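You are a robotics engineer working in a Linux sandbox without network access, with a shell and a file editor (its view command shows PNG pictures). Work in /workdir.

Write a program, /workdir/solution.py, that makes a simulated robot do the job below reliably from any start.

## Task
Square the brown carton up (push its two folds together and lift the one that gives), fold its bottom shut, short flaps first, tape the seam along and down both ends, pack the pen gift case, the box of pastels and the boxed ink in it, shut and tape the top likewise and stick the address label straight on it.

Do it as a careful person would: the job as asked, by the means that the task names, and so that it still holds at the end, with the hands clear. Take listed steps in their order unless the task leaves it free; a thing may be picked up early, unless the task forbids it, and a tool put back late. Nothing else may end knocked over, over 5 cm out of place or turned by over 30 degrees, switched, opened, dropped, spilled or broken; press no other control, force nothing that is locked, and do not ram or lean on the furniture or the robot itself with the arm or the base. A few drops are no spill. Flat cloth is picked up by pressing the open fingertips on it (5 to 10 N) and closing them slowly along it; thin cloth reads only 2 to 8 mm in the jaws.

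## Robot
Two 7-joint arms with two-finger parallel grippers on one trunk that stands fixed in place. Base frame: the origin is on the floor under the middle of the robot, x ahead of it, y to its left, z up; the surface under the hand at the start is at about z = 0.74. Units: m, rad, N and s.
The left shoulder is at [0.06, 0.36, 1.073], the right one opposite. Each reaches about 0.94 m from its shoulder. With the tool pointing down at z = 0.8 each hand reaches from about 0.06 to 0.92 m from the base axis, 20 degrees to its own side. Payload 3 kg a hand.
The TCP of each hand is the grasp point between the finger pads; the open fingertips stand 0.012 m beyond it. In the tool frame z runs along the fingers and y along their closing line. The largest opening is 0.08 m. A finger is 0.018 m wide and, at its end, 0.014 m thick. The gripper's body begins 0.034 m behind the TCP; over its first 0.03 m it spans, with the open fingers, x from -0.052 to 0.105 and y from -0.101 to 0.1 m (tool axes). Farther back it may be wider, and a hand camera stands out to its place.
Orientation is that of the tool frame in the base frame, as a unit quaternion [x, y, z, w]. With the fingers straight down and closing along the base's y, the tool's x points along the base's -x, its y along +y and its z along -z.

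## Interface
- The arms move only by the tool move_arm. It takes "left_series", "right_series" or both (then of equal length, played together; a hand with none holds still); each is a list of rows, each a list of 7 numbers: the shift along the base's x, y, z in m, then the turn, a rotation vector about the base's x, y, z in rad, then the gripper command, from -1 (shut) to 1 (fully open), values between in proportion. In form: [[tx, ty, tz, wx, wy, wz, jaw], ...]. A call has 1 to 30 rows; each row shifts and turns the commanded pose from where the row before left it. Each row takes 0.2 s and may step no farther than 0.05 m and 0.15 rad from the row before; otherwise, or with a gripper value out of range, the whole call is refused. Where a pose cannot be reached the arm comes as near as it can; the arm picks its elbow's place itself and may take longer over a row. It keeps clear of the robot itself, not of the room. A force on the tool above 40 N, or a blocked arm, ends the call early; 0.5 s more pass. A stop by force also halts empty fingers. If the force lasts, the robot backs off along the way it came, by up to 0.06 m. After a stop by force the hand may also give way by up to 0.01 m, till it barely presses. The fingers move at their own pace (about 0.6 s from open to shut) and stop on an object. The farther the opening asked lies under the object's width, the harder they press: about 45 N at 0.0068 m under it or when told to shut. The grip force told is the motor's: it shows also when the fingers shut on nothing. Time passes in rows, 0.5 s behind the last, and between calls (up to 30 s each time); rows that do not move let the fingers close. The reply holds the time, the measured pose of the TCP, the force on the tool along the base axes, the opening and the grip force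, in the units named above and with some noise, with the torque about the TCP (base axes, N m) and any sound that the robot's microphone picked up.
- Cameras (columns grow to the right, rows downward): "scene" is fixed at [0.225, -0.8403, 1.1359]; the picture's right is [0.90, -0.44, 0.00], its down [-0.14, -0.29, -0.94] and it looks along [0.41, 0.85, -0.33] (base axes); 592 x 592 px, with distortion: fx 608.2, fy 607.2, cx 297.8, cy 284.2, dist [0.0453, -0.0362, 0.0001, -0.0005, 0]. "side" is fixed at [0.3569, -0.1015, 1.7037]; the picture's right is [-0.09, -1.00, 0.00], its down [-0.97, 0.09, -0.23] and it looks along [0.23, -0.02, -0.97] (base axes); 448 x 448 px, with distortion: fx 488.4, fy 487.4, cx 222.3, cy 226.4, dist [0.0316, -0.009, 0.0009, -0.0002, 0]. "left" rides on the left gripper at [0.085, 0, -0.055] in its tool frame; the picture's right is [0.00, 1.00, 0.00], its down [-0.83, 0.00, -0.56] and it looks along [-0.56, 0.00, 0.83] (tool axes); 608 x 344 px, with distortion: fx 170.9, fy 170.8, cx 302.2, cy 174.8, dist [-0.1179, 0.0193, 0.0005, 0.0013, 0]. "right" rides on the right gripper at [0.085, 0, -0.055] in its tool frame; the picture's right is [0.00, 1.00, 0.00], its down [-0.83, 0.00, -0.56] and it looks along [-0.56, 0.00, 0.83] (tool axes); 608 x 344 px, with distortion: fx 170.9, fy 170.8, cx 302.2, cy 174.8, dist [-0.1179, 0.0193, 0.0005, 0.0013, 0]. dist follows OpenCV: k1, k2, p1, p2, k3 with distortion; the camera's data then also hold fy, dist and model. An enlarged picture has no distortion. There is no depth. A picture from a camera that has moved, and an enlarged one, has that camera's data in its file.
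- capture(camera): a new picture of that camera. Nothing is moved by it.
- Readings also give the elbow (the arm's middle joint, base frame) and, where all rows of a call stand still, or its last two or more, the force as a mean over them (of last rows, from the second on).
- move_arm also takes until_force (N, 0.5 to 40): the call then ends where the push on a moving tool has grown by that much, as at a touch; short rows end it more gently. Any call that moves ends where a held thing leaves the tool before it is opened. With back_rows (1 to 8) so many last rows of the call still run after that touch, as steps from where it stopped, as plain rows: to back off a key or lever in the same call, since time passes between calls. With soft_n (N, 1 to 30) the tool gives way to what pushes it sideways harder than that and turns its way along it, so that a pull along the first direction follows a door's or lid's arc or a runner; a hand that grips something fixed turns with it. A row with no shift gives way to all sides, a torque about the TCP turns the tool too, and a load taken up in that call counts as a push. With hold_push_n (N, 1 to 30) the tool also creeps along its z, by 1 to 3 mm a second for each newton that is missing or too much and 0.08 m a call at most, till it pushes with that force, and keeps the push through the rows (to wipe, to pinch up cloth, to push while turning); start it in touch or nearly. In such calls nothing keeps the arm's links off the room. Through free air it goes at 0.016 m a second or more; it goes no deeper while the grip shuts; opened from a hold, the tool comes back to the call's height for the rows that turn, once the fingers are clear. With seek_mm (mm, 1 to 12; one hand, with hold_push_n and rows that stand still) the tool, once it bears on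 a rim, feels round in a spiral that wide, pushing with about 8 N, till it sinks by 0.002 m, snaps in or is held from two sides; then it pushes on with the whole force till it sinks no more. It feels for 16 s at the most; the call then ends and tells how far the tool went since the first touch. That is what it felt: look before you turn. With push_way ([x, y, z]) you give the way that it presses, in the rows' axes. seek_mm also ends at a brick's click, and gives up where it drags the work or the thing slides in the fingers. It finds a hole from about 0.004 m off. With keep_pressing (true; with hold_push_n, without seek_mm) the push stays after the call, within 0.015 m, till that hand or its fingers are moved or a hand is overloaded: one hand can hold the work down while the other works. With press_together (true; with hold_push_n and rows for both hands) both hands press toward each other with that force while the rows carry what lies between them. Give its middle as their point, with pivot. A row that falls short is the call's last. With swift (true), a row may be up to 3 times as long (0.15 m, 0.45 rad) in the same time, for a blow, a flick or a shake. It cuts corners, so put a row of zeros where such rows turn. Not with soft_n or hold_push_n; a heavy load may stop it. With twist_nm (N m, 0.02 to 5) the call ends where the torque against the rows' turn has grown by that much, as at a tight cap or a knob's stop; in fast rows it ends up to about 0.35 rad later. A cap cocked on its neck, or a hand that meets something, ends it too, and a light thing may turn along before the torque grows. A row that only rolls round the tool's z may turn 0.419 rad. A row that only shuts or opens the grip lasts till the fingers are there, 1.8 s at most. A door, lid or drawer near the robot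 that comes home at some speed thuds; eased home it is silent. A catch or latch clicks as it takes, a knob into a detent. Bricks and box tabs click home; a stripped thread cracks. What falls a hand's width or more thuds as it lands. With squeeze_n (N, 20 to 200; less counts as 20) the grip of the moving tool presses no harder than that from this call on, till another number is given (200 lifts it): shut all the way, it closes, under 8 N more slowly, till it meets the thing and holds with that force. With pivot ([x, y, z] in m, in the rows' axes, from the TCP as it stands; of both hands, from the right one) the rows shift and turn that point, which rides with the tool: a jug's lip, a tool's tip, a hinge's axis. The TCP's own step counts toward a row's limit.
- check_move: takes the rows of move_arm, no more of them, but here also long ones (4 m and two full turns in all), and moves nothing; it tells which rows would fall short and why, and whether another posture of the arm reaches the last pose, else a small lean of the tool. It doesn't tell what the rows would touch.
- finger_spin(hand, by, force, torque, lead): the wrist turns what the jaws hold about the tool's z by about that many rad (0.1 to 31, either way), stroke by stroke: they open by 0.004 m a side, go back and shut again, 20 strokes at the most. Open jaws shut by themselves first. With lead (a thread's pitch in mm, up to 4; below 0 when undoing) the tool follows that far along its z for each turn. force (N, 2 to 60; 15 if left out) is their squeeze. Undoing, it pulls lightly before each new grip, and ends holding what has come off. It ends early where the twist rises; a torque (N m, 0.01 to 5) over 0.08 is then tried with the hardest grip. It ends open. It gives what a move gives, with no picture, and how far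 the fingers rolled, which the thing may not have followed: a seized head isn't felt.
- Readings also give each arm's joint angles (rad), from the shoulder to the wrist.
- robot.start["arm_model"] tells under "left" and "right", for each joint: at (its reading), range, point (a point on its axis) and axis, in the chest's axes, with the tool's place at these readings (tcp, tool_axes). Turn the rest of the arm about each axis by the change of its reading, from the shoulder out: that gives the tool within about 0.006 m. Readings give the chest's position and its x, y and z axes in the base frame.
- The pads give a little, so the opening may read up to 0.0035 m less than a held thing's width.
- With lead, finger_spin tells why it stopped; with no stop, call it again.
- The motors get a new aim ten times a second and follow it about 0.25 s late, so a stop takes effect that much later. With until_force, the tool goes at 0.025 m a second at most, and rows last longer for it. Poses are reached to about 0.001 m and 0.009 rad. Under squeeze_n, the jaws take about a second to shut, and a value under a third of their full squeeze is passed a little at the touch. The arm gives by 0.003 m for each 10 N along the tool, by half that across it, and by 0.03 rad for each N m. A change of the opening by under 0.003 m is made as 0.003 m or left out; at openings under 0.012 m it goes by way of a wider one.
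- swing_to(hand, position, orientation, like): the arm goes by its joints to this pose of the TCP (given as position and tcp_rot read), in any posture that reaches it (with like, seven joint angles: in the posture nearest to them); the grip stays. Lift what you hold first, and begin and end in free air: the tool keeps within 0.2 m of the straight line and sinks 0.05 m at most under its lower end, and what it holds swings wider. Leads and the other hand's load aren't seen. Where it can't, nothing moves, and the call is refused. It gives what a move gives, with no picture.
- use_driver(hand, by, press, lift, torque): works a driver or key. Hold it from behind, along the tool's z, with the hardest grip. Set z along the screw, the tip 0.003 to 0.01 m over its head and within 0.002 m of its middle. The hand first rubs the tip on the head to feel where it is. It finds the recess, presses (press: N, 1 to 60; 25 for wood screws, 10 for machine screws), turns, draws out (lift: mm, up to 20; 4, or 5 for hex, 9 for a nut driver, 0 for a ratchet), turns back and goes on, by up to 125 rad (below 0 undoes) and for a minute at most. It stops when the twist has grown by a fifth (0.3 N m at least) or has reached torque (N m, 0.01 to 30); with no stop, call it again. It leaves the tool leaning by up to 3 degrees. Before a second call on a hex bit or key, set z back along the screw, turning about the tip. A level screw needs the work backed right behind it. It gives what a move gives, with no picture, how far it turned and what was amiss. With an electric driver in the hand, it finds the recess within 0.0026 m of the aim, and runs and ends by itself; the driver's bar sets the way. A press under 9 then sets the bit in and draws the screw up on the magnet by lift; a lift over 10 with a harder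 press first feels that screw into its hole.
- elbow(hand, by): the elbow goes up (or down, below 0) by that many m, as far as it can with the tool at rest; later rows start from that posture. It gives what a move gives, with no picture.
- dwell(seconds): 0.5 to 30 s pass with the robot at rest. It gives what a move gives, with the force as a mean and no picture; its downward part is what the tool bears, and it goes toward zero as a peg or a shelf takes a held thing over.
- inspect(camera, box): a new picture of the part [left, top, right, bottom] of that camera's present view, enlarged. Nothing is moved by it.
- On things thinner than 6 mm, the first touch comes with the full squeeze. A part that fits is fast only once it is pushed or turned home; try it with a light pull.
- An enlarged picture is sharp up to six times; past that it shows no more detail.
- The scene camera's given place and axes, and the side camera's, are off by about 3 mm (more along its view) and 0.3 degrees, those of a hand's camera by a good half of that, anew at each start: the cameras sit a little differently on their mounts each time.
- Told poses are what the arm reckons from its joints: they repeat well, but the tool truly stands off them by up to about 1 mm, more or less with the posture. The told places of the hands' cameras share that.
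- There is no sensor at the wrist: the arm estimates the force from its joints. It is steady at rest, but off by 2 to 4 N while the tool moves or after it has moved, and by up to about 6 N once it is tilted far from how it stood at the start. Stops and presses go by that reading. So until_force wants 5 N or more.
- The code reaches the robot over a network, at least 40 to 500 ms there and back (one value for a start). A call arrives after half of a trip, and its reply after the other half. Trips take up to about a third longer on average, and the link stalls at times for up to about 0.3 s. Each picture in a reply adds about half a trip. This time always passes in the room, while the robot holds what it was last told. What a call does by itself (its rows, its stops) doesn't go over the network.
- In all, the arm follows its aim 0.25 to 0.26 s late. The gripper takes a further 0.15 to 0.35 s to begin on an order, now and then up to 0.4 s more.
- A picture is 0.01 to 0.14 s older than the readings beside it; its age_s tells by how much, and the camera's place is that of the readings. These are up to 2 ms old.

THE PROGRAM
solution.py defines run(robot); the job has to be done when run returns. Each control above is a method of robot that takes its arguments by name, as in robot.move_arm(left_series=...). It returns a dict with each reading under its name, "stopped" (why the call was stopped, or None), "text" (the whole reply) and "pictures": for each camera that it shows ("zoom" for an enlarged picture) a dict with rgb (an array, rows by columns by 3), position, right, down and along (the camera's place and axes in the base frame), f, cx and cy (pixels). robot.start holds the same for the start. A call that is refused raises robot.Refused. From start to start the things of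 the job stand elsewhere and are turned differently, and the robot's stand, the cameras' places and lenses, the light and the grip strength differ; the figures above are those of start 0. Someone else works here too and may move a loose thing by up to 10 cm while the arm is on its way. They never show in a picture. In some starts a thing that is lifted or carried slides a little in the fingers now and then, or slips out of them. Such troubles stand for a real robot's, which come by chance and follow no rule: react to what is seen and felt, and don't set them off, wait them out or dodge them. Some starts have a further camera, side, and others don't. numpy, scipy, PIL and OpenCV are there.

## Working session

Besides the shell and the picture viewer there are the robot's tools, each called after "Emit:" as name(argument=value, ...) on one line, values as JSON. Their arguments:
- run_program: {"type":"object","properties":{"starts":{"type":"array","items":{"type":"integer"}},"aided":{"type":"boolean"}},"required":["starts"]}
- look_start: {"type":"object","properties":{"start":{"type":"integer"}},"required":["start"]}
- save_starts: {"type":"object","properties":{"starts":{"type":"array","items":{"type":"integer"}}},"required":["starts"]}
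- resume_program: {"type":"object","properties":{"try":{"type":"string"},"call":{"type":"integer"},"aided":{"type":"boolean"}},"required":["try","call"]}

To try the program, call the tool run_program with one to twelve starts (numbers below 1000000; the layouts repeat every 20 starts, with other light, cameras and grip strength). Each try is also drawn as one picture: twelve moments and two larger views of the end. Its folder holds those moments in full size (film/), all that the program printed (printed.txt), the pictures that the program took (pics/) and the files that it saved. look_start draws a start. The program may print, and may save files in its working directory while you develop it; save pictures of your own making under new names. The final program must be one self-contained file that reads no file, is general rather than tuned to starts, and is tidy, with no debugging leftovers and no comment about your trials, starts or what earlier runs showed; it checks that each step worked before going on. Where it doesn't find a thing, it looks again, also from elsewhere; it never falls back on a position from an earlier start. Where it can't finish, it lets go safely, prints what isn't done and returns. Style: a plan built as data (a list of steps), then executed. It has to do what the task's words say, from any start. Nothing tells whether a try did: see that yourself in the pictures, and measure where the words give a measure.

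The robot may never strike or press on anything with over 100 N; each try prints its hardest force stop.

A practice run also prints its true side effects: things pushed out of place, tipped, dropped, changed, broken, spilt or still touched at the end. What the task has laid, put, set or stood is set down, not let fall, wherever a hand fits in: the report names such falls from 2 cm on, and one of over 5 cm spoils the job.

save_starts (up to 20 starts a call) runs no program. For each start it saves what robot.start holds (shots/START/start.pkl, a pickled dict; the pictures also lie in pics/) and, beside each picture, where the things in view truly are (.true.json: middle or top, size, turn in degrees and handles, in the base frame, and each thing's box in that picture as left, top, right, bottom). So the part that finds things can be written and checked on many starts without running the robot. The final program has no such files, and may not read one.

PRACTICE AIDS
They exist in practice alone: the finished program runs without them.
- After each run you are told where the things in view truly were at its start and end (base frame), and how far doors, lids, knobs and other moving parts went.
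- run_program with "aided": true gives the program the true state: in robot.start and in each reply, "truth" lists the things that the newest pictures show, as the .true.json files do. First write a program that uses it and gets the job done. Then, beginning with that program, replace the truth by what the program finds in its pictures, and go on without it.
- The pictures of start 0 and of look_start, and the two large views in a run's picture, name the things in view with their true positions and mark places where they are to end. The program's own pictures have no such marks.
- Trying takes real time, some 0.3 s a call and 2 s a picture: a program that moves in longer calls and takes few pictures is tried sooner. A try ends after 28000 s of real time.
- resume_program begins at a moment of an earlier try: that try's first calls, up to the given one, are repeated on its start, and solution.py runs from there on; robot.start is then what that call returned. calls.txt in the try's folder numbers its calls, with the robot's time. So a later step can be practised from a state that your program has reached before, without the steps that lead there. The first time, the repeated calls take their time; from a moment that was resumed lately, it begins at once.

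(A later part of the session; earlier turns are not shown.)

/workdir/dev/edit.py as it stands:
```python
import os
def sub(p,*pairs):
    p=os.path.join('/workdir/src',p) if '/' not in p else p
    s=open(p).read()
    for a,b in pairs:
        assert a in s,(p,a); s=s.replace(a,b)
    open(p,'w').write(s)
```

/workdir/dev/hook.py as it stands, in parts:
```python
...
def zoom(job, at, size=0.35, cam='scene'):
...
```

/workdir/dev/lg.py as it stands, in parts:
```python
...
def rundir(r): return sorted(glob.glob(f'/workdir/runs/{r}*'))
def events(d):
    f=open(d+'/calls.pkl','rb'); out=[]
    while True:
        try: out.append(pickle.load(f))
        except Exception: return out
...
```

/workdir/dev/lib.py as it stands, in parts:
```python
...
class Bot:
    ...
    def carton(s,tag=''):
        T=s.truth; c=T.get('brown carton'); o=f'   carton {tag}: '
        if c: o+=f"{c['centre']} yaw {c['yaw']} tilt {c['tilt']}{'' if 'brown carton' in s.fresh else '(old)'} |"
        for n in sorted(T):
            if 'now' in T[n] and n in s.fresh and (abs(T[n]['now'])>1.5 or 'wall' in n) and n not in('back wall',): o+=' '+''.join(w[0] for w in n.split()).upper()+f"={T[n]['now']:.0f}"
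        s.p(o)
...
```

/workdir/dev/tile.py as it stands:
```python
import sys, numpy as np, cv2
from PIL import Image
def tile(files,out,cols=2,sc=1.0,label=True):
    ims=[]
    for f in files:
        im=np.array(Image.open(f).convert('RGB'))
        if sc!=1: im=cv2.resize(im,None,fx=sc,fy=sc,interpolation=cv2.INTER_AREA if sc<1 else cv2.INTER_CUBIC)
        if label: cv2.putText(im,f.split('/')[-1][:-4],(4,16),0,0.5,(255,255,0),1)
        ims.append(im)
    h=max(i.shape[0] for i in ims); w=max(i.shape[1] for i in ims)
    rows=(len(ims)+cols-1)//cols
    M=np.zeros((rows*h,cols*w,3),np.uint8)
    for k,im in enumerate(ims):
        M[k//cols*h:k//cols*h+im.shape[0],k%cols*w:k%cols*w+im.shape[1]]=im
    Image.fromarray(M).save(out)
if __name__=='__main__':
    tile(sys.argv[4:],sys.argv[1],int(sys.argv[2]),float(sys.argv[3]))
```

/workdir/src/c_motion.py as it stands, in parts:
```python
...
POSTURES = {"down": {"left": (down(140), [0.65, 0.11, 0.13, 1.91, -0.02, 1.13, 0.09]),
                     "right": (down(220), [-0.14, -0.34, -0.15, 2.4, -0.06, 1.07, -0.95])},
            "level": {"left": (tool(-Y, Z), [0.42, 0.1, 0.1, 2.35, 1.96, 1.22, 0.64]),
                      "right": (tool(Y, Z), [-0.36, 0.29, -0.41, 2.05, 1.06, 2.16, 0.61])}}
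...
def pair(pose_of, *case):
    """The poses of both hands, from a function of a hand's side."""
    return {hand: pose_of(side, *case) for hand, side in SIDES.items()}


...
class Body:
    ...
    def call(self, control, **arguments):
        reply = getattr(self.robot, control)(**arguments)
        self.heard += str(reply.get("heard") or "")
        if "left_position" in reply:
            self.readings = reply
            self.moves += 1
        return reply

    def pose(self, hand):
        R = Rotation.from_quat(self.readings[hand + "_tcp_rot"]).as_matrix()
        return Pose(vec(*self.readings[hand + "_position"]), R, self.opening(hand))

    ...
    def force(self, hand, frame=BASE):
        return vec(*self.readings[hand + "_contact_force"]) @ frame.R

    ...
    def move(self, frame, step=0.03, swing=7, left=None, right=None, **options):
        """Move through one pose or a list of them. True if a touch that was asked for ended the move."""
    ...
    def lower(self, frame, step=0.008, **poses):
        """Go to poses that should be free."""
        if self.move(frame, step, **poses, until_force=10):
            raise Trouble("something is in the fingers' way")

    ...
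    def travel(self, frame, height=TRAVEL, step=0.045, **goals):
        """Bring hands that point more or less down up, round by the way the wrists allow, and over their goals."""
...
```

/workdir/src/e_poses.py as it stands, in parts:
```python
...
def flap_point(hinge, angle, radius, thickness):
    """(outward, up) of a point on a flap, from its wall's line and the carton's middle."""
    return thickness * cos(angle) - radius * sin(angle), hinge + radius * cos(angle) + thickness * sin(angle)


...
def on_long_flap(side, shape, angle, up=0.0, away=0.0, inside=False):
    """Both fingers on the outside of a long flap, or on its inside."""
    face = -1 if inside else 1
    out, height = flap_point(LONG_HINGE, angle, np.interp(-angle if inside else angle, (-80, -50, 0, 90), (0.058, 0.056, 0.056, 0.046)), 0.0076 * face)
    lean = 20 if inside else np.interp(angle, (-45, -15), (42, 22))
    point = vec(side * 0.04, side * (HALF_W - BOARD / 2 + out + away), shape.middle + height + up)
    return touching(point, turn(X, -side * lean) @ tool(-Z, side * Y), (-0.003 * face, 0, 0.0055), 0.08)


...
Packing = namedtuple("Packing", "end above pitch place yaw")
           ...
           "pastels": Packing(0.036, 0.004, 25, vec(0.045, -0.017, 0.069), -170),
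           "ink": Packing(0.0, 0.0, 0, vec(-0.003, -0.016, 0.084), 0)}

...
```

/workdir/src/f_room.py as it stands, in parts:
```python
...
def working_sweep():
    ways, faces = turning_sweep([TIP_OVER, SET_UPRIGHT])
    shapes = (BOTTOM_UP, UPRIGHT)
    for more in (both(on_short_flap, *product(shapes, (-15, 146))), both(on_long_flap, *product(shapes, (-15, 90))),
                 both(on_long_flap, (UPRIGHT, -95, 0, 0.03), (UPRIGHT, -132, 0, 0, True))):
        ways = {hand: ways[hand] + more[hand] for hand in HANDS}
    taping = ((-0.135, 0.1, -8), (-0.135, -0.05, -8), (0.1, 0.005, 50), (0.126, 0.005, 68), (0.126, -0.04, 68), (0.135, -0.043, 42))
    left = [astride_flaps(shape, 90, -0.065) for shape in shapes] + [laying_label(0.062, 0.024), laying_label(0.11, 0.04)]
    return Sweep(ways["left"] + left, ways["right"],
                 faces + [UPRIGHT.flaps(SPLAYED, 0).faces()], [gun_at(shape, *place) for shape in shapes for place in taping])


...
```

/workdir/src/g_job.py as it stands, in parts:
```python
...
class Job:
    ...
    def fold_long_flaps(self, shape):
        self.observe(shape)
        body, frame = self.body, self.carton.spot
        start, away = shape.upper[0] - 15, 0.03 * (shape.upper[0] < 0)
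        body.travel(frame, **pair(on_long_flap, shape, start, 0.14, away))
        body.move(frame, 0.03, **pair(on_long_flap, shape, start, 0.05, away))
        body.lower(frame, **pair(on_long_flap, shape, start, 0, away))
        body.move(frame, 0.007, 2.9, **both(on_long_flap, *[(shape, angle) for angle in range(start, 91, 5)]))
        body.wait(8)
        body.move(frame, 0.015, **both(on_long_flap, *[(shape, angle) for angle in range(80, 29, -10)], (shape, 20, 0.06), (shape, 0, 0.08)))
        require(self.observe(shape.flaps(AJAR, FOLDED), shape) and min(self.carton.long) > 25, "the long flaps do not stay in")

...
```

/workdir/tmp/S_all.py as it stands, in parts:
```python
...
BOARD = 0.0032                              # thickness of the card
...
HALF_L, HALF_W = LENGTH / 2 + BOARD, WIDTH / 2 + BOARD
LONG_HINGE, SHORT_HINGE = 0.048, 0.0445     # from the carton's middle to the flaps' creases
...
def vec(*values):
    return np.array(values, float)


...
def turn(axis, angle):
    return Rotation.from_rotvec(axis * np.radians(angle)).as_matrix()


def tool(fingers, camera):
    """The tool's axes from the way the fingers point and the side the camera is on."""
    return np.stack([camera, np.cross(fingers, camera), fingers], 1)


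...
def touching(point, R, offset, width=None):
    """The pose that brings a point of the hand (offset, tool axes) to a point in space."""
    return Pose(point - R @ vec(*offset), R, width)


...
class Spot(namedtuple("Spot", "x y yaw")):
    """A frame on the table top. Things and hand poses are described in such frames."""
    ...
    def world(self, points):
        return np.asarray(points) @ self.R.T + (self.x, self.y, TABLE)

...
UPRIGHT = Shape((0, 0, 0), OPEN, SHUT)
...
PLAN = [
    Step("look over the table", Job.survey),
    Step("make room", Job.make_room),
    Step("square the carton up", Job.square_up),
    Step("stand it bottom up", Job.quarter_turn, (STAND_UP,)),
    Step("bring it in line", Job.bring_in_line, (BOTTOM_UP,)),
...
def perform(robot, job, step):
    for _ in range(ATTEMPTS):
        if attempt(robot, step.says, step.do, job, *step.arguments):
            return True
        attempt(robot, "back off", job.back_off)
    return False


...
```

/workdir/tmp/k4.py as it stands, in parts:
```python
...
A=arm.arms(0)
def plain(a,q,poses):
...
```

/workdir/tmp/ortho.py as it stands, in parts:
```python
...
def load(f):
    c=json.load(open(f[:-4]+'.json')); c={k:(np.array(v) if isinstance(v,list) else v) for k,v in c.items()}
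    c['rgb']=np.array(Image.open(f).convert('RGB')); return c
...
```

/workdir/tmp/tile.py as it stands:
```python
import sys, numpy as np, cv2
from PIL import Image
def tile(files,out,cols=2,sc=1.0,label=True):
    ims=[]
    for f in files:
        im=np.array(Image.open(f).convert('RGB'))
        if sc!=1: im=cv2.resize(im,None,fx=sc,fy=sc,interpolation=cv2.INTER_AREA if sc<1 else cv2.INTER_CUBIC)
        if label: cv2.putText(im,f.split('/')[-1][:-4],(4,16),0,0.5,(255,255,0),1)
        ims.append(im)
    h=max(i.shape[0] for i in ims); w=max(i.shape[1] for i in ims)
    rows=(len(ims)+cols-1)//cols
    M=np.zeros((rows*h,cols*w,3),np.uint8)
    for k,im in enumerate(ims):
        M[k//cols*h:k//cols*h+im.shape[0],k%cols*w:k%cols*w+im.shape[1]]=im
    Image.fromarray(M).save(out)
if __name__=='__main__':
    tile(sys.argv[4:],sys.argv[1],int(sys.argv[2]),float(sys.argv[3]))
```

```bash
cd /workdir; cat > tmp/k8.py <<'EOF'
from k4 import *
T=[Spot(.475,-.258,215.8),Spot(.43,-.24,222),Spot(.53,-.21,220),Spot(.46,-.01,215),Spot(.51,-.13,220),Spot(.48,-.21,220)]
def P(lean,angle=-95,up=0,away=0,side=-1,along=0.04):
    out,height=flap_point(LONG_HINGE,angle,0.058,0.0076)
    point=vec(side*along,side*(HALF_W-BOARD/2+out+away),UPRIGHT.middle+height+up)
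    return touching(point,turn(X,-side*lean)@tool(-Z,side*Y),(-0.003,0,0.0055),0.08)
for lean in (42,36,32,28,24):
    o=[]
    for f in T:
        r=plain(A['left'],np.array(POSTURES['down']['left'][1]),[f.pose(p)[:2] for p in (P(lean,up=.25,away=.03),P(lean,away=.03),P(lean))])
        o.append('%.2f,%.2f/%d'%(r[1][0][5],*min(w for _,w in r)))
    print(lean,o)
EOF
cd tmp; python k8.py
```

```text
42 ['0.20,0.15/5', '-0.70,-0.12/6', '0.22,0.19/5', '-0.77,-0.19/6', '-0.77,-0.22/1', '-0.68,-0.10/6']
36 ['-0.43,0.14/6', '0.35,0.04/7', '-0.48,0.10/6', '-0.65,-0.07/6', '0.41,0.36/4', '-0.67,-0.10/6']
32 ['-0.32,0.26/6', '0.15,0.01/7', '-0.33,0.25/6', '-0.55,0.02/6', '0.15,0.37/4', '-0.40,0.17/6']
28 ['-0.21,0.37/6', '-0.00,0.14/7', '-0.21,0.36/6', '-0.46,0.08/4', '-0.00,0.39/4', '-0.28,0.30/6']
24 ['-0.09,0.49/6', '-0.10,0.47/6', '-0.10,0.48/6', '-0.37,0.11/4', '-0.22,0.36/6', '-0.16,0.42/6']
```

```bash
cd /workdir; cat > tmp/e1.py <<'EOF'
def flapsT(b):
    T={t['name']:t for t in b.call('capture',camera='scene')['truth']}
    return ' '.join(n.split()[2][0]+n.split()[3][0]+'%.0f'%t['turned_to'] if 'turned_to' in t else str(t) for n,t in T.items() if 'top flap' in n and ('front' in n or 'back' in n))
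def exp(job):
    b=job.body; frame=job.carton.spot
    def P(side,angle,up=0,away=0):
        out,height=flap_point(LONG_HINGE,angle,np.interp(angle,(-80,-50,0,90),(0.058,0.056,0.056,0.046)),0.0076)
        point=vec(side*0.04,side*(HALF_W-BOARD/2+out+away),UPRIGHT.middle+height+up)
        return touching(point,turn(X,-side*26)@tool(-Z,side*Y),(-0.003,0,0.0055),0.08)
    b.travel(frame,**pair(P,-95,.14,.03)); b.move(frame,**pair(P,-95,.05,.03)); b.lower(frame,**pair(P,-95,0,.03))
    def show(t,z=0):
        print(t,b.force('left',frame).round(0),b.force('right',frame).round(0),b.readings['left_joint angles'][4:]); b.call('capture',camera='right')
        if z: zoom(job,frame.world([0.04,.13,.11]),0.2)
    show('beside',1)
    for aw in (.015,.008):
        b.move(frame,0.004,**pair(P,-95,0,aw)); show(aw,aw<.01)
    for a,aw in ((-85,.007),(-75,.005),(-65,.003),(-55,.001),(-45,0),(-30,0),(-10,0)):
        b.move(frame,0.005,**pair(P,a,0,aw)); show(a,a in(-75,-45))
EOF
dev/go from=104:18 exp=tmp/e1.py
```

```text
resume 104_start15 call 372 (18, "fold the top's long flaps")
```

Emit:
resume_program(try="104_start15", call=372, aided=true)

```text
start 15: the program ran to its end; ended at 867 s after 4 calls; force stops 2, the hardest at 55 N; side effects: parcel right top is still touched; picture: runs/105_start15/film.png
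truly, at the start (base frame, m): brown carton middle [0.477, -0.254, 0.742], turned -92.0 degrees; pen gift case middle [0.391, 0.054, 0.753], turned -81.0 degrees; brown carton inside top [0.435, -0.253, 0.813], turned -92.0 degrees; box of pastels middle [0.493, 0.088, 0.752], turned -50.0 degrees; boxed ink middle [0.499, -0.033, 0.766], turned 167.0 degrees; address label middle [0.676, 0.021, 0.815], turned -76.0 degrees; brown carton back top flap middle [0.555, -0.398, 0.751], turned to 0.0 degrees (shut 90.0, open 0.0); brown carton right top flap middle [0.55, -0.432, 0.744], turned to -0.0 degrees (shut 90.0, open 0.0); brown carton back wall middle [0.471, -0.394, 0.751], turned to 178.0 degrees (shut 90.0, open 0.0); brown carton right wall middle [0.47, -0.429, 0.744], turned to 2.0 degrees (shut 90.0, open 0.0); blue tape gun middle [0.609, -0.6, 0.769], turned 2.0 degrees; label feeder middle [0.702, 0.027, 0.777], turned -76.0 degrees; brown carton back bottom flap middle [0.388, -0.391, 0.751], turned to 0.0 degrees (shut 90.0, open 0.0); brown carton right bottom flap middle [0.39, -0.426, 0.744], turned to -0.0 degrees (shut 90.0, open 0.0); brown carton front top flap middle [0.561, -0.258, 0.742], turned to 0.0 degrees (shut 90.0, open 0.0); carton leaflet middle [0.791, -0.285, 0.873], turned -90.0 degrees
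truly, at the end (base frame, m): brown carton middle [0.401, -0.367, 0.79], turned 10.0 degrees; pen gift case middle [0.41, -0.471, 0.76], turned 21.0 degrees; brown carton inside top [0.414, -0.437, 0.748], turned 10.0 degrees; box of pastels middle [0.386, -0.421, 0.758], turned -154.0 degrees; boxed ink middle [0.525, -0.015, 0.766], turned 169.0 degrees; address label middle [0.676, 0.021, 0.815], turned -76.0 degrees; brown carton right top flap middle [0.519, -0.418, 0.87], turned to -1.3 degrees (shut 90.0, open 0.0); brown carton right wall middle [0.518, -0.419, 0.79], turned to 90.2 degrees (shut 90.0, open 0.0); brown carton right bottom flap middle [0.483, -0.425, 0.746], turned to 89.8 degrees (shut 90.0, open 0.0); brown carton back top flap middle [0.432, -0.542, 0.846], turned to -77.5 degrees (shut 90.0, open 0.0); brown carton front top flap middle [0.395, -0.332, 0.844], turned to -80.9 degrees (shut 90.0, open 0.0); brown carton back wall middle [0.426, -0.508, 0.79], turned to 89.8 degrees (shut 90.0, open 0.0); brown carton front bottom flap middle [0.407, -0.402, 0.742], turned to 90.1 degrees (shut 90.0, open 0.0); brown carton back bottom flap middle [0.419, -0.473, 0.742], turned to 90.1 degrees (shut 90.0, open 0.0); brown carton left top flap middle [0.308, -0.456, 0.87], turned to 0.0 degrees (shut 90.0, open 0.0); brown carton left bottom flap middle [0.343, -0.45, 0.746], turned to 89.8 degrees (shut 90.0, open 0.0)
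truly, parts that move: brown carton back top flap turns from 90 (shut) to 0 (open) degrees: 0 at the start, -78 to 0 on the way, -77.5 at the end; brown carton right top flap turns from 90 (shut) to 0 (open) degrees: -0 at the start, -1.4 to -0 on the way, -1.3 at the end; brown carton back wall turns from 90 (shut) to 0 (open) degrees: 178 at the start, 89.8 to 178 on the way, 89.8 at the end; brown carton right wall turns from 90 (shut) to 0 (open) degrees: 2 at the start, 2 to 90.2 on the way, 90.2 at the end; brown carton back bottom flap turns from 90 (shut) to 0 (open) degrees: 0 at the start, 0 to 90.2 on the way, 90.1 at the end; brown carton right bottom flap turns from 90 (shut) to 0 (open) degrees: -0 at the start, -0 to 89.9 on the way, 89.8 at the end; brown carton front top flap turns from 90 (shut) to 0 (open) degrees: 0 at the start, -135 to 0 on the way, -80.9 at the end; brown carton front bottom flap turns from 90 (shut) to 0 (open) degrees: 90.2 at the start, 90.1 to 90.2 on the way, 90.1 at the end
exp: something is in the fingers' way
```

```bash
cd /workdir; python3 - <<'EOF'
import sys; sys.path.insert(0,'dev')
from edit import sub
sub('src/e_poses.py',('Packing(0.0, 0.0, 0, vec(-0.003, -0.016, 0.084), 0)','Packing(0.0, -0.008, 0, vec(-0.003, -0.016, 0.075), 0)'))
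sub('tmp/e1.py',("    b=job.body; frame=job.carton.spot\n","    b=job.body\n    for s in PLAN[16:18]: perform(b.robot,job,s)\n    frame=job.carton.spot\n"))
EOF
dev/go from=104:16 exp=tmp/e1.py
```

```text
resume 104_start15 call 318 (16, 'pack the ink')
```

Emit:
resume_program(try="104_start15", call=318, aided=true)

```text
start 15: the program ran to its end; ended at 849 s after 61 calls; force stops 0; side effects: parcel back top is still touched; parcel front top is still touched; picture: runs/106_start15/film.png
truly, at the start (base frame, m): brown carton middle [0.477, -0.254, 0.742], turned -92.0 degrees; pen gift case middle [0.391, 0.054, 0.753], turned -81.0 degrees; brown carton inside top [0.435, -0.253, 0.813], turned -92.0 degrees; box of pastels middle [0.493, 0.088, 0.752], turned -50.0 degrees; boxed ink middle [0.499, -0.033, 0.766], turned 167.0 degrees; address label middle [0.676, 0.021, 0.815], turned -76.0 degrees; brown carton back top flap middle [0.555, -0.398, 0.751], turned to 0.0 degrees (shut 90.0, open 0.0); brown carton right top flap middle [0.55, -0.432, 0.744], turned to -0.0 degrees (shut 90.0, open 0.0); brown carton back wall middle [0.471, -0.394, 0.751], turned to 178.0 degrees (shut 90.0, open 0.0); brown carton right wall middle [0.47, -0.429, 0.744], turned to 2.0 degrees (shut 90.0, open 0.0); blue tape gun middle [0.609, -0.6, 0.769], turned 2.0 degrees; label feeder middle [0.702, 0.027, 0.777], turned -76.0 degrees; brown carton back bottom flap middle [0.388, -0.391, 0.751], turned to 0.0 degrees (shut 90.0, open 0.0); brown carton right bottom flap middle [0.39, -0.426, 0.744], turned to -0.0 degrees (shut 90.0, open 0.0); brown carton front top flap middle [0.561, -0.258, 0.742], turned to 0.0 degrees (shut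 90.0, open 0.0); carton leaflet middle [0.791, -0.285, 0.873], turned -90.0 degrees
truly, at the end (base frame, m): brown carton middle [0.435, -0.201, 0.79], turned 36.0 degrees; pen gift case middle [0.489, -0.292, 0.76], turned 47.0 degrees; box of pastels middle [0.446, -0.257, 0.758], turned -128.0 degrees; boxed ink middle [0.469, -0.245, 0.798], turned -55.0 degrees; address label middle [0.676, 0.021, 0.815], turned -76.0 degrees; brown carton back top flap middle [0.521, -0.323, 0.873], turned to -7.9 degrees (shut 90.0, open 0.0); brown carton front top flap middle [0.432, -0.196, 0.873], turned to -10.5 degrees (shut 90.0, open 0.0); brown carton back wall middle [0.518, -0.319, 0.79], turned to 89.8 degrees (shut 90.0, open 0.0); brown carton left top flap middle [0.419, -0.302, 0.835], turned to 88.3 degrees (shut 90.0, open 0.0); brown carton right top flap middle [0.535, -0.218, 0.835], turned to 88.1 degrees (shut 90.0, open 0.0); brown carton left wall middle [0.39, -0.322, 0.79], turned to 90.2 degrees (shut 90.0, open 0.0); brown carton right wall middle [0.564, -0.198, 0.79], turned to 90.2 degrees (shut 90.0, open 0.0); brown carton back bottom flap middle [0.498, -0.29, 0.742], turned to 90.1 degrees (shut 90.0, open 0.0); brown carton front bottom flap middle [0.456, -0.23, 0.742], turned to 90.1 degrees (shut 90.0, open 0.0); brown carton left bottom flap middle [0.419, -0.302, 0.746], turned to 89.8 degrees (shut 90.0, open 0.0); carton leaflet middle [0.791, -0.285, 0.873], turned -90.0 degrees
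truly, parts that move: brown carton back top flap turns from 90 (shut) to 0 (open) degrees: 0 at the start, -78 to 0 on the way, -7.9 at the end; brown carton right top flap turns from 90 (shut) to 0 (open) degrees: -0 at the start, -0 to 145.7 on the way, 88.1 at the end; brown carton back wall turns from 90 (shut) to 0 (open) degrees: 178 at the start, 89.8 to 178 on the way, 89.8 at the end; brown carton right wall turns from 90 (shut) to 0 (open) degrees: 2 at the start, 2 to 90.2 on the way, 90.2 at the end; brown carton back bottom flap turns from 90 (shut) to 0 (open) degrees: 0 at the start, 0 to 90.2 on the way, 90.1 at the end; brown carton right bottom flap turns from 90 (shut) to 0 (open) degrees: -0 at the start, -0 to 89.9 on the way, 89.8 at the end; brown carton front top flap turns from 90 (shut) to 0 (open) degrees: 0 at the start, -82.1 to 0 on the way, -10.5 at the end; brown carton front bottom flap turns from 90 (shut) to 0 (open) degrees: 90.2 at the start, 90.1 to 90.2 on the way, 90.1 at the end
beside [0. 0. 0.] [-1.  1. -1.] [-0.468, -0.138, 0.372]
0.015 [-1. -1. -2.] [-1.  0. -2.] [-0.464, -0.11, 0.365]
0.008 [-1. -2. -1.] [-1.  1. -2.] [-0.463, -0.096, 0.36]
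-85 [-1. -1. -1.] [-1. -1. -3.] [-0.461, -0.075, 0.356]
-75 [-2. -2. -2.] [-1. -1. -2.] [-0.457, -0.051, 0.346]
-65 [-1. -2. -1.] [-1.  2. -1.] [-0.449, -0.019, 0.332]
-55 [ 0. -1. -3.] [-0.  0. -1.] [-0.438, 0.01, 0.319]
-45 [-0. -1. -3.] [ 1.  0. -2.] [-0.426, 0.038, 0.307]
-30 [-1. -2. -1.] [-1.  1. -2.] [-0.41, 0.077, 0.29]
-10 [-2. -4. -1.] [-1.  1. -1.] [-0.389, 0.126, 0.265]
```

```bash
cd /workdir; dev/lg.py 106 328 -t | cut -c1-190 | grep -E "pack|exp"; python3 dev/tile.py tmp/a.png 4 0.65 $(ls runs/106_start15/pics/*zoom*.png)
```

```text
328 [743] take_good:1476<pack |L 526,-16,809 F0,1,-1  C435,-199,790 y35 t90 BBF=90 FBF=90 FTF=-79 LBF=90 RBF=90 RW=90
329 [745] take_good:1477<pack |L 526,-15,784 F2,2,-1
330 [749] take_good:1478<pack |L 526,-15,784 F2,2,-1 o47.4/21
331 [750] take_good:1480<pack |L 525,-15,814 F1,1,-3 o47.4/20
333 [759] travel:542<pack |L 470,-243,1000 F0,3,-3 o47.4/20
334 [762] pack:1490<exp |L 470,-244,846 F2,1,-2 o47.4/20
335 [764] pack:1491<exp |L 470,-243,817 F1,0,-1 o47.4/21 STOP row 6 (left hand): F changed by as much as w  C435,-199,790 y35 t90 BBF=90 FBF=90 FTF=-79 LBF=90 RBF=90 RW=90
336 [766] pack:1493<exp |L 470,-243,817 F1,1,-1
337 [768] pack:1494<exp |L 470,-244,847 F0,1,-3  C435,-199,790 y35 t90 BBF=90 BTF=-78 FBF=90 FTF=-79 RBF=90 RW=90
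343 [783] fold_short_flaps:1345<exp |L 589,-165,944 F-1,0,-1 |R 353,-334,946 F-1,2,-3  C435,-199,790 y35 t90 BTF=-78 FBF=90 FTF=-79 LBF=90 RBF=90 RW=90
344 [786] fold_short_flaps:1346<exp |L 587,-166,896 F0,0,-2 |R 356,-333,898 F0,1,0
345 [791] fold_short_flaps:1347<exp |L 565,-183,826 F-1,-2,2 |R 378,-318,828 F1,4,2  C436,-200,790 y35 t90 BBF=90 FBF=90 FTF=-79 LBF=90 LTF=126 RBF=90 RTF=126 RW=90
346 [794] fold_short_flaps:1348<exp |L 571,-179,815 F0,-3,2 |R 373,-322,817 F2,2,2  C436,-200,790 y35 t90 BBF=90 FBF=90 FTF=-79 LBF=90 LTF=146 RBF=90 RTF=145 RW=90
347 [806] fold_short_flaps:1349<exp dwell  C436,-200,790 y35 t90 BBF=90 FBF=90 FTF=-79 LBF=90 LTF=146 RBF=90 RTF=146 RW=90
348 [810] fold_short_flaps:1350<exp |L 563,-184,964 F0,1,-2 |R 380,-316,967 F2,0,-2  C435,-199,790 y35 t90 BTF=-78 FBF=90 FTF=-79 LBF=90 LTF=88 RBF=90 RTF=88 RW=90
353 [822] travel:542<exp |L 413,-102,1080 F0,1,-1 |R 540,-415,1080 F0,1,-2  C435,-199,790 y35 t90 BBF=90 BTF=-78 FBF=90 FTF=-79 LTF=88 RBF=90 RTF=88 RW=90
354 [824] exp:1746 |L 414,-102,878 F1,1,0 |R 540,-415,878 F0,1,0
355 [827] exp:1746 |L 413,-102,830 F0,0,0 |R 540,-415,829 F1,0,-1
359 [830] exp:1752 |L 422,-113,829 F0,2,-2 |R 531,-402,828 F1,0,-2
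361 [832] exp:1752 |L 426,-120,829 F0,2,-1 |R 528,-397,828 F1,0,-2  C436,-200,790 y35 t90 BBF=90 BTF=-78 FBF=90 FTF=-78 LBF=90 LTF=88 RTF=88 RW=90
364 [835] exp:1754 |L 426,-119,840 F0,1,-1 |R 528,-398,839 F0,1,-3  C436,-200,790 y35 t90 BBF=90 BTF=-72 FBF=90 FTF=-74 LBF=90 LTF=88 RTF=88 RW=90
366 [837] exp:1754 |L 427,-121,849 F0,2,-2 |R 526,-395,849 F1,2,-2  C436,-201,790 y35 t90 BBF=90 BTF=-65 FBF=90 FTF=-67 LBF=90 LTF=88 RTF=88 RW=90
369 [839] exp:1754 |L 430,-125,859 F0,2,-1 |R 523,-392,858 F2,-1,-1  C436,-201,790 y35 t90 BBF=90 BTF=-57 FBF=90 FTF=-58 LBF=90 LTF=88 RTF=88 RW=90
371 [841] exp:1754 |L 434,-130,868 F-1,1,-3 |R 519,-387,868 F0,0,-1  C436,-201,790 y36 t90 BBF=90 BTF=-48 FBF=90 FTF=-49 LBF=90 LTF=88 RTF=88 RW=90
373 [843] exp:1754 |L 438,-136,876 F0,1,-3 |R 516,-382,875 F-1,-1,-2  C436,-201,790 y36 t90 BBF=90 BTF=-40 FBF=90 FTF=-41 LBF=90 LTF=88 RTF=88 RW=90
376 [846] exp:1754 |L 443,-144,887 F0,2,-1 |R 510,-372,886 F1,0,-2  C436,-201,790 y36 t90 BBF=90 BTF=-28 FBF=90 FTF=-30 LBF=90 LTF=88 RTF=88 RW=90
378 [848] exp:1754 |L 454,-158,896 F-1,4,-1 |R 499,-359,895 F1,0,-1  C435,-201,790 y36 t90 BBF=90 BTF=-8 FBF=90 FTF=-10 LBF=90 LTF=88 RTF=88 RW=90
```

View /workdir/tmp/a.png

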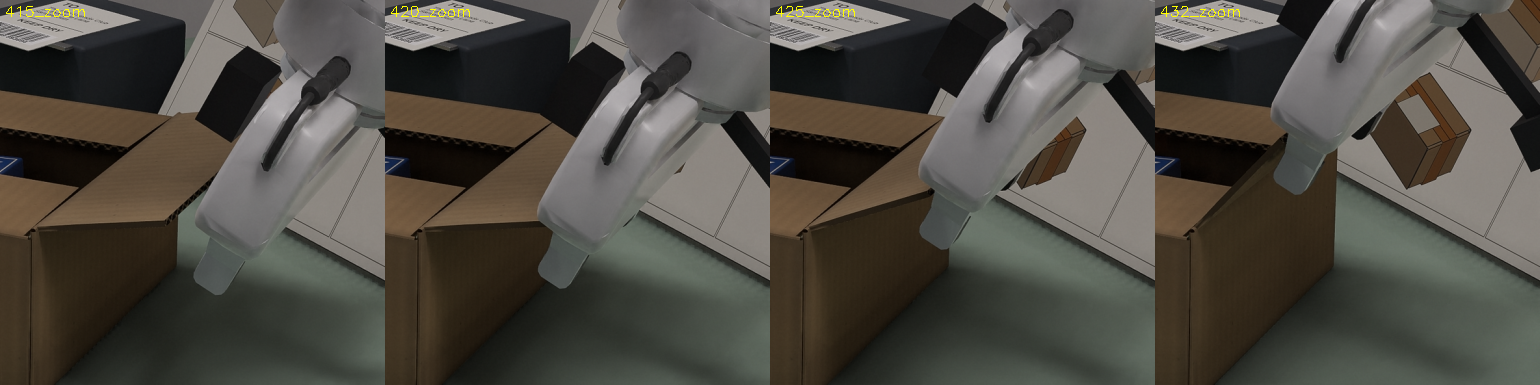

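```bash
cd /workdir; python3 - <<'EOF'
import sys; sys.path.insert(0,'dev')
from edit import sub
sub('src/e_poses.py',('(-80, -50, 0, 90), (0.058, 0.056, 0.056, 0.046))','(-85, -50, 0, 90), (0.064, 0.056, 0.056, 0.046))'),('(-45, -15), (42, 22))','(-45, -15), (26, 22))'))
sub('src/g_job.py',('0.03 * (shape.upper[0] < 0)','0.024 * (shape.upper[0] < 0)'))
sub('src/f_room.py',('(UPRIGHT, -95, 0, 0.03)','(UPRIGHT, -95, 0, 0.024)'))
EOF
dev/go stop=1 snap=2 from=104:16
```

```text
resume 104_start15 call 318 (16, 'pack the ink')
```

Emit:
resume_program(try="104_start15", call=318, aided=true)

```text
start 15: the program ran to its end; ended at 892 s after 62 calls; force stops 0; side effects: parcel gun is still touched; picture: runs/107_start15/film.png
truly, at the start (base frame, m): brown carton middle [0.477, -0.254, 0.742], turned -92.0 degrees; pen gift case middle [0.391, 0.054, 0.753], turned -81.0 degrees; brown carton inside top [0.435, -0.253, 0.813], turned -92.0 degrees; box of pastels middle [0.493, 0.088, 0.752], turned -50.0 degrees; boxed ink middle [0.499, -0.033, 0.766], turned 167.0 degrees; address label middle [0.676, 0.021, 0.815], turned -76.0 degrees; brown carton back top flap middle [0.555, -0.398, 0.751], turned to 0.0 degrees (shut 90.0, open 0.0); brown carton right top flap middle [0.55, -0.432, 0.744], turned to -0.0 degrees (shut 90.0, open 0.0); brown carton back wall middle [0.471, -0.394, 0.751], turned to 178.0 degrees (shut 90.0, open 0.0); brown carton right wall middle [0.47, -0.429, 0.744], turned to 2.0 degrees (shut 90.0, open 0.0); blue tape gun middle [0.609, -0.6, 0.769], turned 2.0 degrees; label feeder middle [0.702, 0.027, 0.777], turned -76.0 degrees; brown carton back bottom flap middle [0.388, -0.391, 0.751], turned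 to 0.0 degrees (shut 90.0, open 0.0); brown carton right bottom flap middle [0.39, -0.426, 0.744], turned to -0.0 degrees (shut 90.0, open 0.0); brown carton front top flap middle [0.561, -0.258, 0.742], turned to 0.0 degrees (shut 90.0, open 0.0); carton leaflet middle [0.791, -0.285, 0.873], turned -90.0 degrees
truly, at the end (base frame, m): brown carton middle [0.439, -0.202, 0.79], turned 35.0 degrees; pen gift case middle [0.491, -0.293, 0.76], turned 46.0 degrees; boxed ink middle [0.473, -0.243, 0.798], turned -53.0 degrees; address label middle [0.676, 0.021, 0.815], turned -76.0 degrees; blue tape gun middle [0.653, -0.136, 0.927], turned -143.0 degrees; brown carton right top flap middle [0.538, -0.22, 0.835], turned to 88.2 degrees (shut 90.0, open 0.0); brown carton right wall middle [0.567, -0.2, 0.79], turned to 90.2 degrees (shut 90.0, open 0.0); brown carton front top flap middle [0.451, -0.219, 0.867], turned to 35.3 degrees (shut 90.0, open 0.0); brown carton back top flap middle [0.509, -0.303, 0.867], turned to 36.0 degrees (shut 90.0, open 0.0); carton leaflet middle [0.809, -0.286, 0.873], turned -90.0 degrees; label feeder middle [0.702, 0.027, 0.777], turned -76.0 degrees; brown carton back wall middle [0.521, -0.32, 0.79], turned to 89.8 degrees (shut 90.0, open 0.0); brown carton front bottom flap middle [0.459, -0.231, 0.742], turned to 90.1 degrees (shut 90.0, open 0.0); brown carton left top flap middle [0.422, -0.302, 0.835], turned to 89.1 degrees (shut 90.0, open 0.0); brown carton back bottom flap middle [0.5, -0.291, 0.742], turned to 90.1 degrees (shut 90.0, open 0.0); brown carton left bottom flap middle [0.422, -0.302, 0.745], turned to 89.8 degrees (shut 90.0, open 0.0)
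truly, parts that move: brown carton back top flap turns from 90 (shut) to 0 (open) degrees: 0 at the start, -77.8 to 90.3 on the way, 36 at the end; brown carton right top flap turns from 90 (shut) to 0 (open) degrees: -0 at the start, -0 to 145.8 on the way, 88.2 at the end; brown carton back wall turns from 90 (shut) to 0 (open) degrees: 178 at the start, 89.8 to 178 on the way, 89.8 at the end; brown carton right wall turns from 90 (shut) to 0 (open) degrees: 2 at the start, 2 to 90.2 on the way, 90.2 at the end; brown carton back bottom flap turns from 90 (shut) to 0 (open) degrees: 0 at the start, 0 to 90.2 on the way, 90.1 at the end; brown carton right bottom flap turns from 90 (shut) to 0 (open) degrees: -0 at the start, -0 to 89.9 on the way, 89.8 at the end; brown carton front top flap turns from 90 (shut) to 0 (open) degrees: 0 at the start, -79 to 90.3 on the way, 35.3 at the end; brown carton left top flap turns from 90 (shut) to 0 (open) degrees: 0 at the start, -1.7 to 147.3 on the way, 89.1 at the end
tape the top: stopped in row 14 (right hand): the arm was blocked; the commanded pose is now the measure
stopped
```

```bash
cd /workdir; dev/lg.py 107 353 | cut -c1-210; python dev/tr.py 107 | tail -2; P=runs/107_start15/pics; ls $P | tail -3; python3 - <<'EOF'
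import sys; sys.path.insert(0,'/workdir/dev')
import lg
for r in ('102','107'):
  E=lg.events(lg.rundir(r)[0])
  for k,n,x in E:
    if k=='call' and (n>=377 if r=='107' else 161<=n<=165) and 'left_joint angles' in x['r']: print(n,x['r']['right_joint angles'],x['r']['right_elbow'],x['r']['right_position'])
E=lg.events(lg.rundir('098')[0])
for k,n,x in E:
    if k=='search' and x['args'][0] in('leaflet','table'): print(x['result'])
EOF
python3 dev/tile.py tmp/a.png 1 1.2 $(ls $P/*scene.png | tail -1)
```

```text
== /workdir/runs/107_start15
   354 observe True (.478,-.257,215.8) (90.5,(-76.9,-77.5))
## 354 [819] step (18, "fold the top's long flaps")
   354 observe True (.478,-.257,215.8) (90.5,(-77.1,-77.6))
355 [823] travel:542<fold_long_flaps |L 414,-101,1080 F-1,1,0 |R 541,-414,1080 F1,2,-1
356 [825] fold_long_flaps:1358 |L 413,-101,878 F-1,1,-1 |R 541,-414,878 F0,0,0
357 [828] fold_long_flaps:1359 |L 414,-101,828 F0,0,-1 |R 540,-414,828 F2,2,-1
358 [835] fold_long_flaps:1360 |L 479,-192,890 F-1,2,2 |R 477,-324,889 F2,0,-1
359 [838] fold_long_flaps:1360 |L 492,-210,854 F-1,1,8 |R 464,-306,854 F-1,1,12
360 [847] fold_long_flaps:1361 dwell |L 492,-210,854 F-1,1,8 |R 464,-306,854 F-1,1,12
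361 [850] fold_long_flaps:1362 |L 462,-166,977 F1,1,0 |R 494,-349,977 F1,1,-1
362 [852] rise:524<travel |L 461,-165,1111 F-2,0,-1 |R 494,-350,1111 F1,-1,-2
363 [855] travel:542<observe |L 476,-97,1111 F0,2,-1 |R 477,-417,1111 F0,2,-1
   365 observe True (.480,-.260,215.8) (88.0,(37.7,39.2))
## 365 [855] step (19, 'tape the top')
   365 observe True (.480,-.260,215.8) (88.0,(37.7,39.2))
366 [860] travel:542<find |L 420,250,1080 F1,0,-1 |R 489,-675,999 F0,0,-1
   367 find tape gun ((.519,-.679,4.0),None)
368 [862] travel:542<travel_alone |L 420,250,1080 F1,0,-1 |R 580,-675,999 F0,1,-2
369 [864] hover:1174<take_gun |R 579,-675,848 F1,2,-1
   370 hover tape gun (.519,-.680,4.2)
371 [866] take_gun:1387<tape |R 579,-676,810 F1,1,-1
372 [868] take_gun:1388<tape |R 579,-676,768 F0,2,0
373 [871] take_gun:1389<tape |R 579,-676,769 F-2,3,4 o22.1/41
374 [872] take_gun:1390<tape |R 579,-676,789 F0,0,-6 o22.1/42
375 [875] take_gun:1391<tape |R 579,-675,868 F0,0,-5 o22.1/42
376 [878] take_gun:1392<tape |R 450,-680,1079 F0,1,-6 o22.1/42
377 [881] travel:542<tape |L 363,-98,1080 F0,1,-2
378 [888] tape:1432 |R 617,-222,1109 F1,2,-8 o22.1/42
379 [891] tape:1432 |R 642,-143,960 F2,2,-8 o22.1/42 STOP row 14 (right hand): the arm was blocked; th
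## 379 [891] trouble ('tape the top', 'stopped in row 14 (right hand): the arm was blocked; the commanded pose is now the measured one')
354 ((0,0,0),(-80,-80,87,87),(90,90,90,90)) true [ 0.477 -0.258] err along -0.6 across 0.2 yaw 0.5 skew 90.5/90.2
365 ((0,0,0),(45,45,87,87),(90,90,90,90)) true [ 0.48  -0.261] err along -1.2 across -0.6 yaw 0.7 skew 88.0/90.3
429_right.png
439_scene.json
439_scene.png
161 [-0.099, -0.155, -0.565, 2.196, -0.093, 1.082, -0.677] [0.0749, -0.406, 1.3959] [0.4506, -0.6801, 1.0799]
162 [-0.099, -0.155, -0.565, 2.196, -0.091, 1.082, -0.677] [0.0749, -0.406, 1.3959] [0.4508, -0.6803, 1.08]
163 [0.101, 0.581, -0.305, 1.405, 1.339, 2.339, 1.087] [0.2999, -0.36, 1.294] [0.6196, -0.2204, 1.1766]
164 [0.211, 0.843, -0.286, 1.339, 1.354, 2.178, 0.979] [0.347, -0.3221, 1.2237] [0.6446, -0.1408, 1.0231]
165 [0.209, 0.843, -0.286, 1.337, 1.354, 2.178, 0.979] [0.3471, -0.3228, 1.224] [0.6449, -0.1412, 1.0235]
377 [-0.461, -0.138, -0.216, 2.204, -0.035, 1.068, -0.731] [0.0851, -0.3921, 1.3971] [0.4504, -0.6799, 1.0788]
378 [-0.143, 0.627, 0.042, 1.461, 1.126, 2.183, 0.997] [0.3101, -0.393, 1.2807] [0.6174, -0.2225, 1.1089]
379 [-0.014, 0.927, 0.051, 1.321, 1.127, 2.014, 0.948] [0.3619, -0.36, 1.197] [0.6422, -0.1431, 0.9601]
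[np.float64(0.315), np.float64(0.16), np.float64(-0.743)]
[np.float64(0.7020000000000005), np.float64(-0.2915), np.float64(-0.0)]
```

View /workdir/tmp/a.png

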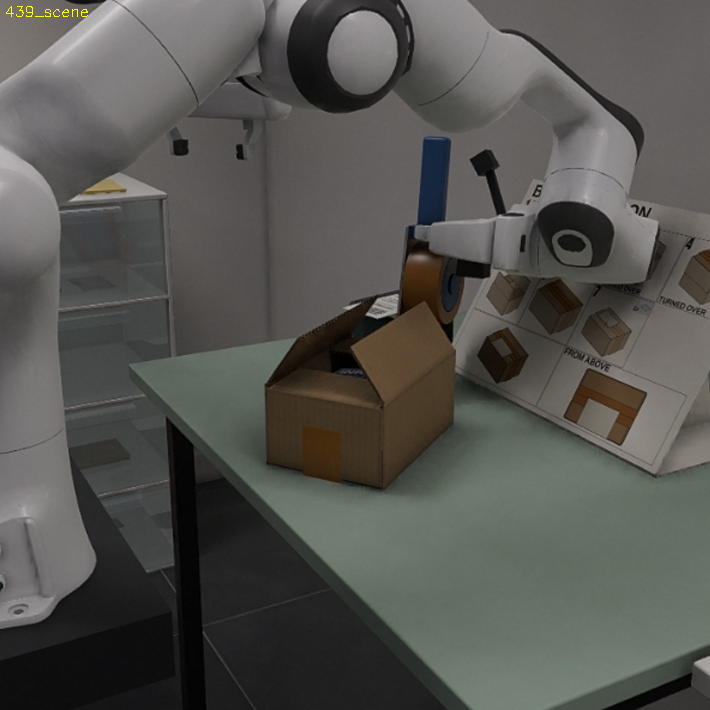

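```bash
cd /workdir; ls pics tmp | head -80; python3 -c "
import json,glob
f=sorted(glob.glob('shots/15/pics/*.true.json'))
for g in f[:1]:
    d=json.load(open(g))
    for t in (d if isinstance(d,list) else d.get('things',d)):
        if 'label' in str(t.get('name')) or 'leaflet' in str(t.get('name')) or 'place' in str(t): print(t)
"
```

```text
pics:

tmp:
S_all.py
a.png
col.py
e1.py
ik1.py
ik2.py
k1.py
k2.py
k3.py
k4.py
k5.py
k6.py
k7.py
k8.py
ks.py
ks2.py
m_right.png
m_scene.png
m_side.png
mont.py
ortho.py
scenes.pkl
survey.py
sv.py
t1.py
t10.py
t11.py
t12.py
t13.py
t14.py
t2.py
t3.py
t4.py
t5.py
t6.py
t7.py
t8.py
t9.py
tile.py
v.png
w.png
{'name': 'address label', 'centre': [0.676, 0.021, 0.815], 'size': [0.076, 0.114, 0.0], 'yaw': -76.0, 'tilt': 0, 'foot_top_z': [0.814, 0.816], 'box': [254, 185, 301, 225]}
{'name': 'label feeder', 'centre': [0.702, 0.027, 0.777], 'size': [0.12, 0.118, 0.075], 'yaw': -76.0, 'tilt': 0, 'foot_top_z': [0.74, 0.815], 'box': [252, 176, 311, 233]}
{'name': 'carton leaflet', 'centre': [0.791, -0.285, 0.873], 'size': [0.42, 0.193, 0.265], 'yaw': -90.0, 'tilt': 0, 'foot_top_z': [0.74, 1.005], 'box': [69, 190, 261, 311]}
```

```bash
cd /workdir; cat > solution.py <<'EOF'
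def run(robot):
    robot.inspect(camera='scene', box=[370,180,592,402])
    robot.inspect(camera='scene', box=[450,280,570,400])
EOF
```

```text
(no output)
```

Emit:
run_program(starts=[15], aided=true)

```text
start 15: the program ran to its end; ended at 1 s after 2 calls; force stops 0; side effects: none; picture: runs/108_start15/film.png
truly, at the start (base frame, m): brown carton middle [0.477, -0.254, 0.742], turned -92.0 degrees; pen gift case middle [0.391, 0.054, 0.753], turned -81.0 degrees; brown carton inside top [0.435, -0.253, 0.813], turned -92.0 degrees; box of pastels middle [0.493, 0.088, 0.752], turned -50.0 degrees; boxed ink middle [0.499, -0.033, 0.766], turned 167.0 degrees; address label middle [0.676, 0.021, 0.815], turned -76.0 degrees; brown carton back top flap middle [0.555, -0.398, 0.751], turned to 0.0 degrees (shut 90.0, open 0.0); brown carton right top flap middle [0.55, -0.432, 0.744], turned to -0.0 degrees (shut 90.0, open 0.0); brown carton back wall middle [0.471, -0.394, 0.751], turned to 178.0 degrees (shut 90.0, open 0.0); brown carton right wall middle [0.47, -0.429, 0.744], turned to 2.0 degrees (shut 90.0, open 0.0); blue tape gun middle [0.609, -0.6, 0.769], turned 2.0 degrees; label feeder middle [0.702, 0.027, 0.777], turned -76.0 degrees; brown carton back bottom flap middle [0.388, -0.391, 0.751], turned to 0.0 degrees (shut 90.0, open 0.0); brown carton right bottom flap middle [0.39, -0.426, 0.744], turned to -0.0 degrees (shut 90.0, open 0.0); brown carton front top flap middle [0.561, -0.258, 0.742], turned to 0.0 degrees (shut 90.0, open 0.0); carton leaflet middle [0.791, -0.285, 0.873], turned -90.0 degrees
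truly, at the end (base frame, m): brown carton middle [0.477, -0.254, 0.742], turned -92.0 degrees; pen gift case middle [0.391, 0.054, 0.753], turned -81.0 degrees; brown carton inside top [0.435, -0.253, 0.813], turned -92.0 degrees; box of pastels middle [0.493, 0.088, 0.752], turned -50.0 degrees; boxed ink middle [0.499, -0.033, 0.766], turned 167.0 degrees; address label middle [0.676, 0.021, 0.815], turned -76.0 degrees; brown carton back top flap middle [0.555, -0.398, 0.751], turned to 0.0 degrees (shut 90.0, open 0.0); brown carton right top flap middle [0.55, -0.432, 0.744], turned to -0.0 degrees (shut 90.0, open 0.0); brown carton back wall middle [0.471, -0.394, 0.751], turned to 178.0 degrees (shut 90.0, open 0.0); brown carton right wall middle [0.47, -0.429, 0.744], turned to 2.0 degrees (shut 90.0, open 0.0); blue tape gun middle [0.609, -0.6, 0.769], turned 2.0 degrees; label feeder middle [0.702, 0.027, 0.777], turned -76.0 degrees; brown carton back bottom flap middle [0.388, -0.391, 0.751], turned to 0.0 degrees (shut 90.0, open 0.0); brown carton right bottom flap middle [0.39, -0.426, 0.744], turned to -0.0 degrees (shut 90.0, open 0.0); brown carton front top flap middle [0.561, -0.258, 0.742], turned to 0.0 degrees (shut 90.0, open 0.0); carton leaflet middle [0.791, -0.285, 0.873], turned -90.0 degrees
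truly, parts that move: brown carton back top flap turns from 90 (shut) to 0 (open) degrees: 0 at the start, 0 to 0 on the way, 0 at the end; brown carton right top flap turns from 90 (shut) to 0 (open) degrees: -0 at the start, -0 to -0 on the way, -0 at the end; brown carton back wall turns from 90 (shut) to 0 (open) degrees: 178 at the start, 178 to 178 on the way, 178 at the end; brown carton right wall turns from 90 (shut) to 0 (open) degrees: 2 at the start, 2 to 2 on the way, 2 at the end; brown carton back bottom flap turns from 90 (shut) to 0 (open) degrees: 0 at the start, 0 to 0 on the way, 0 at the end; brown carton right bottom flap turns from 90 (shut) to 0 (open) degrees: -0 at the start, -0 to -0 on the way, -0 at the end; brown carton front top flap turns from 90 (shut) to 0 (open) degrees: 0 at the start, 0 to 0 on the way, 0 at the end
```

```bash
cd /workdir; python3 dev/tile.py tmp/a.png 2 1.2 $(ls runs/108_start15/pics/*zoom*.png)
```

```text
(no output)
```

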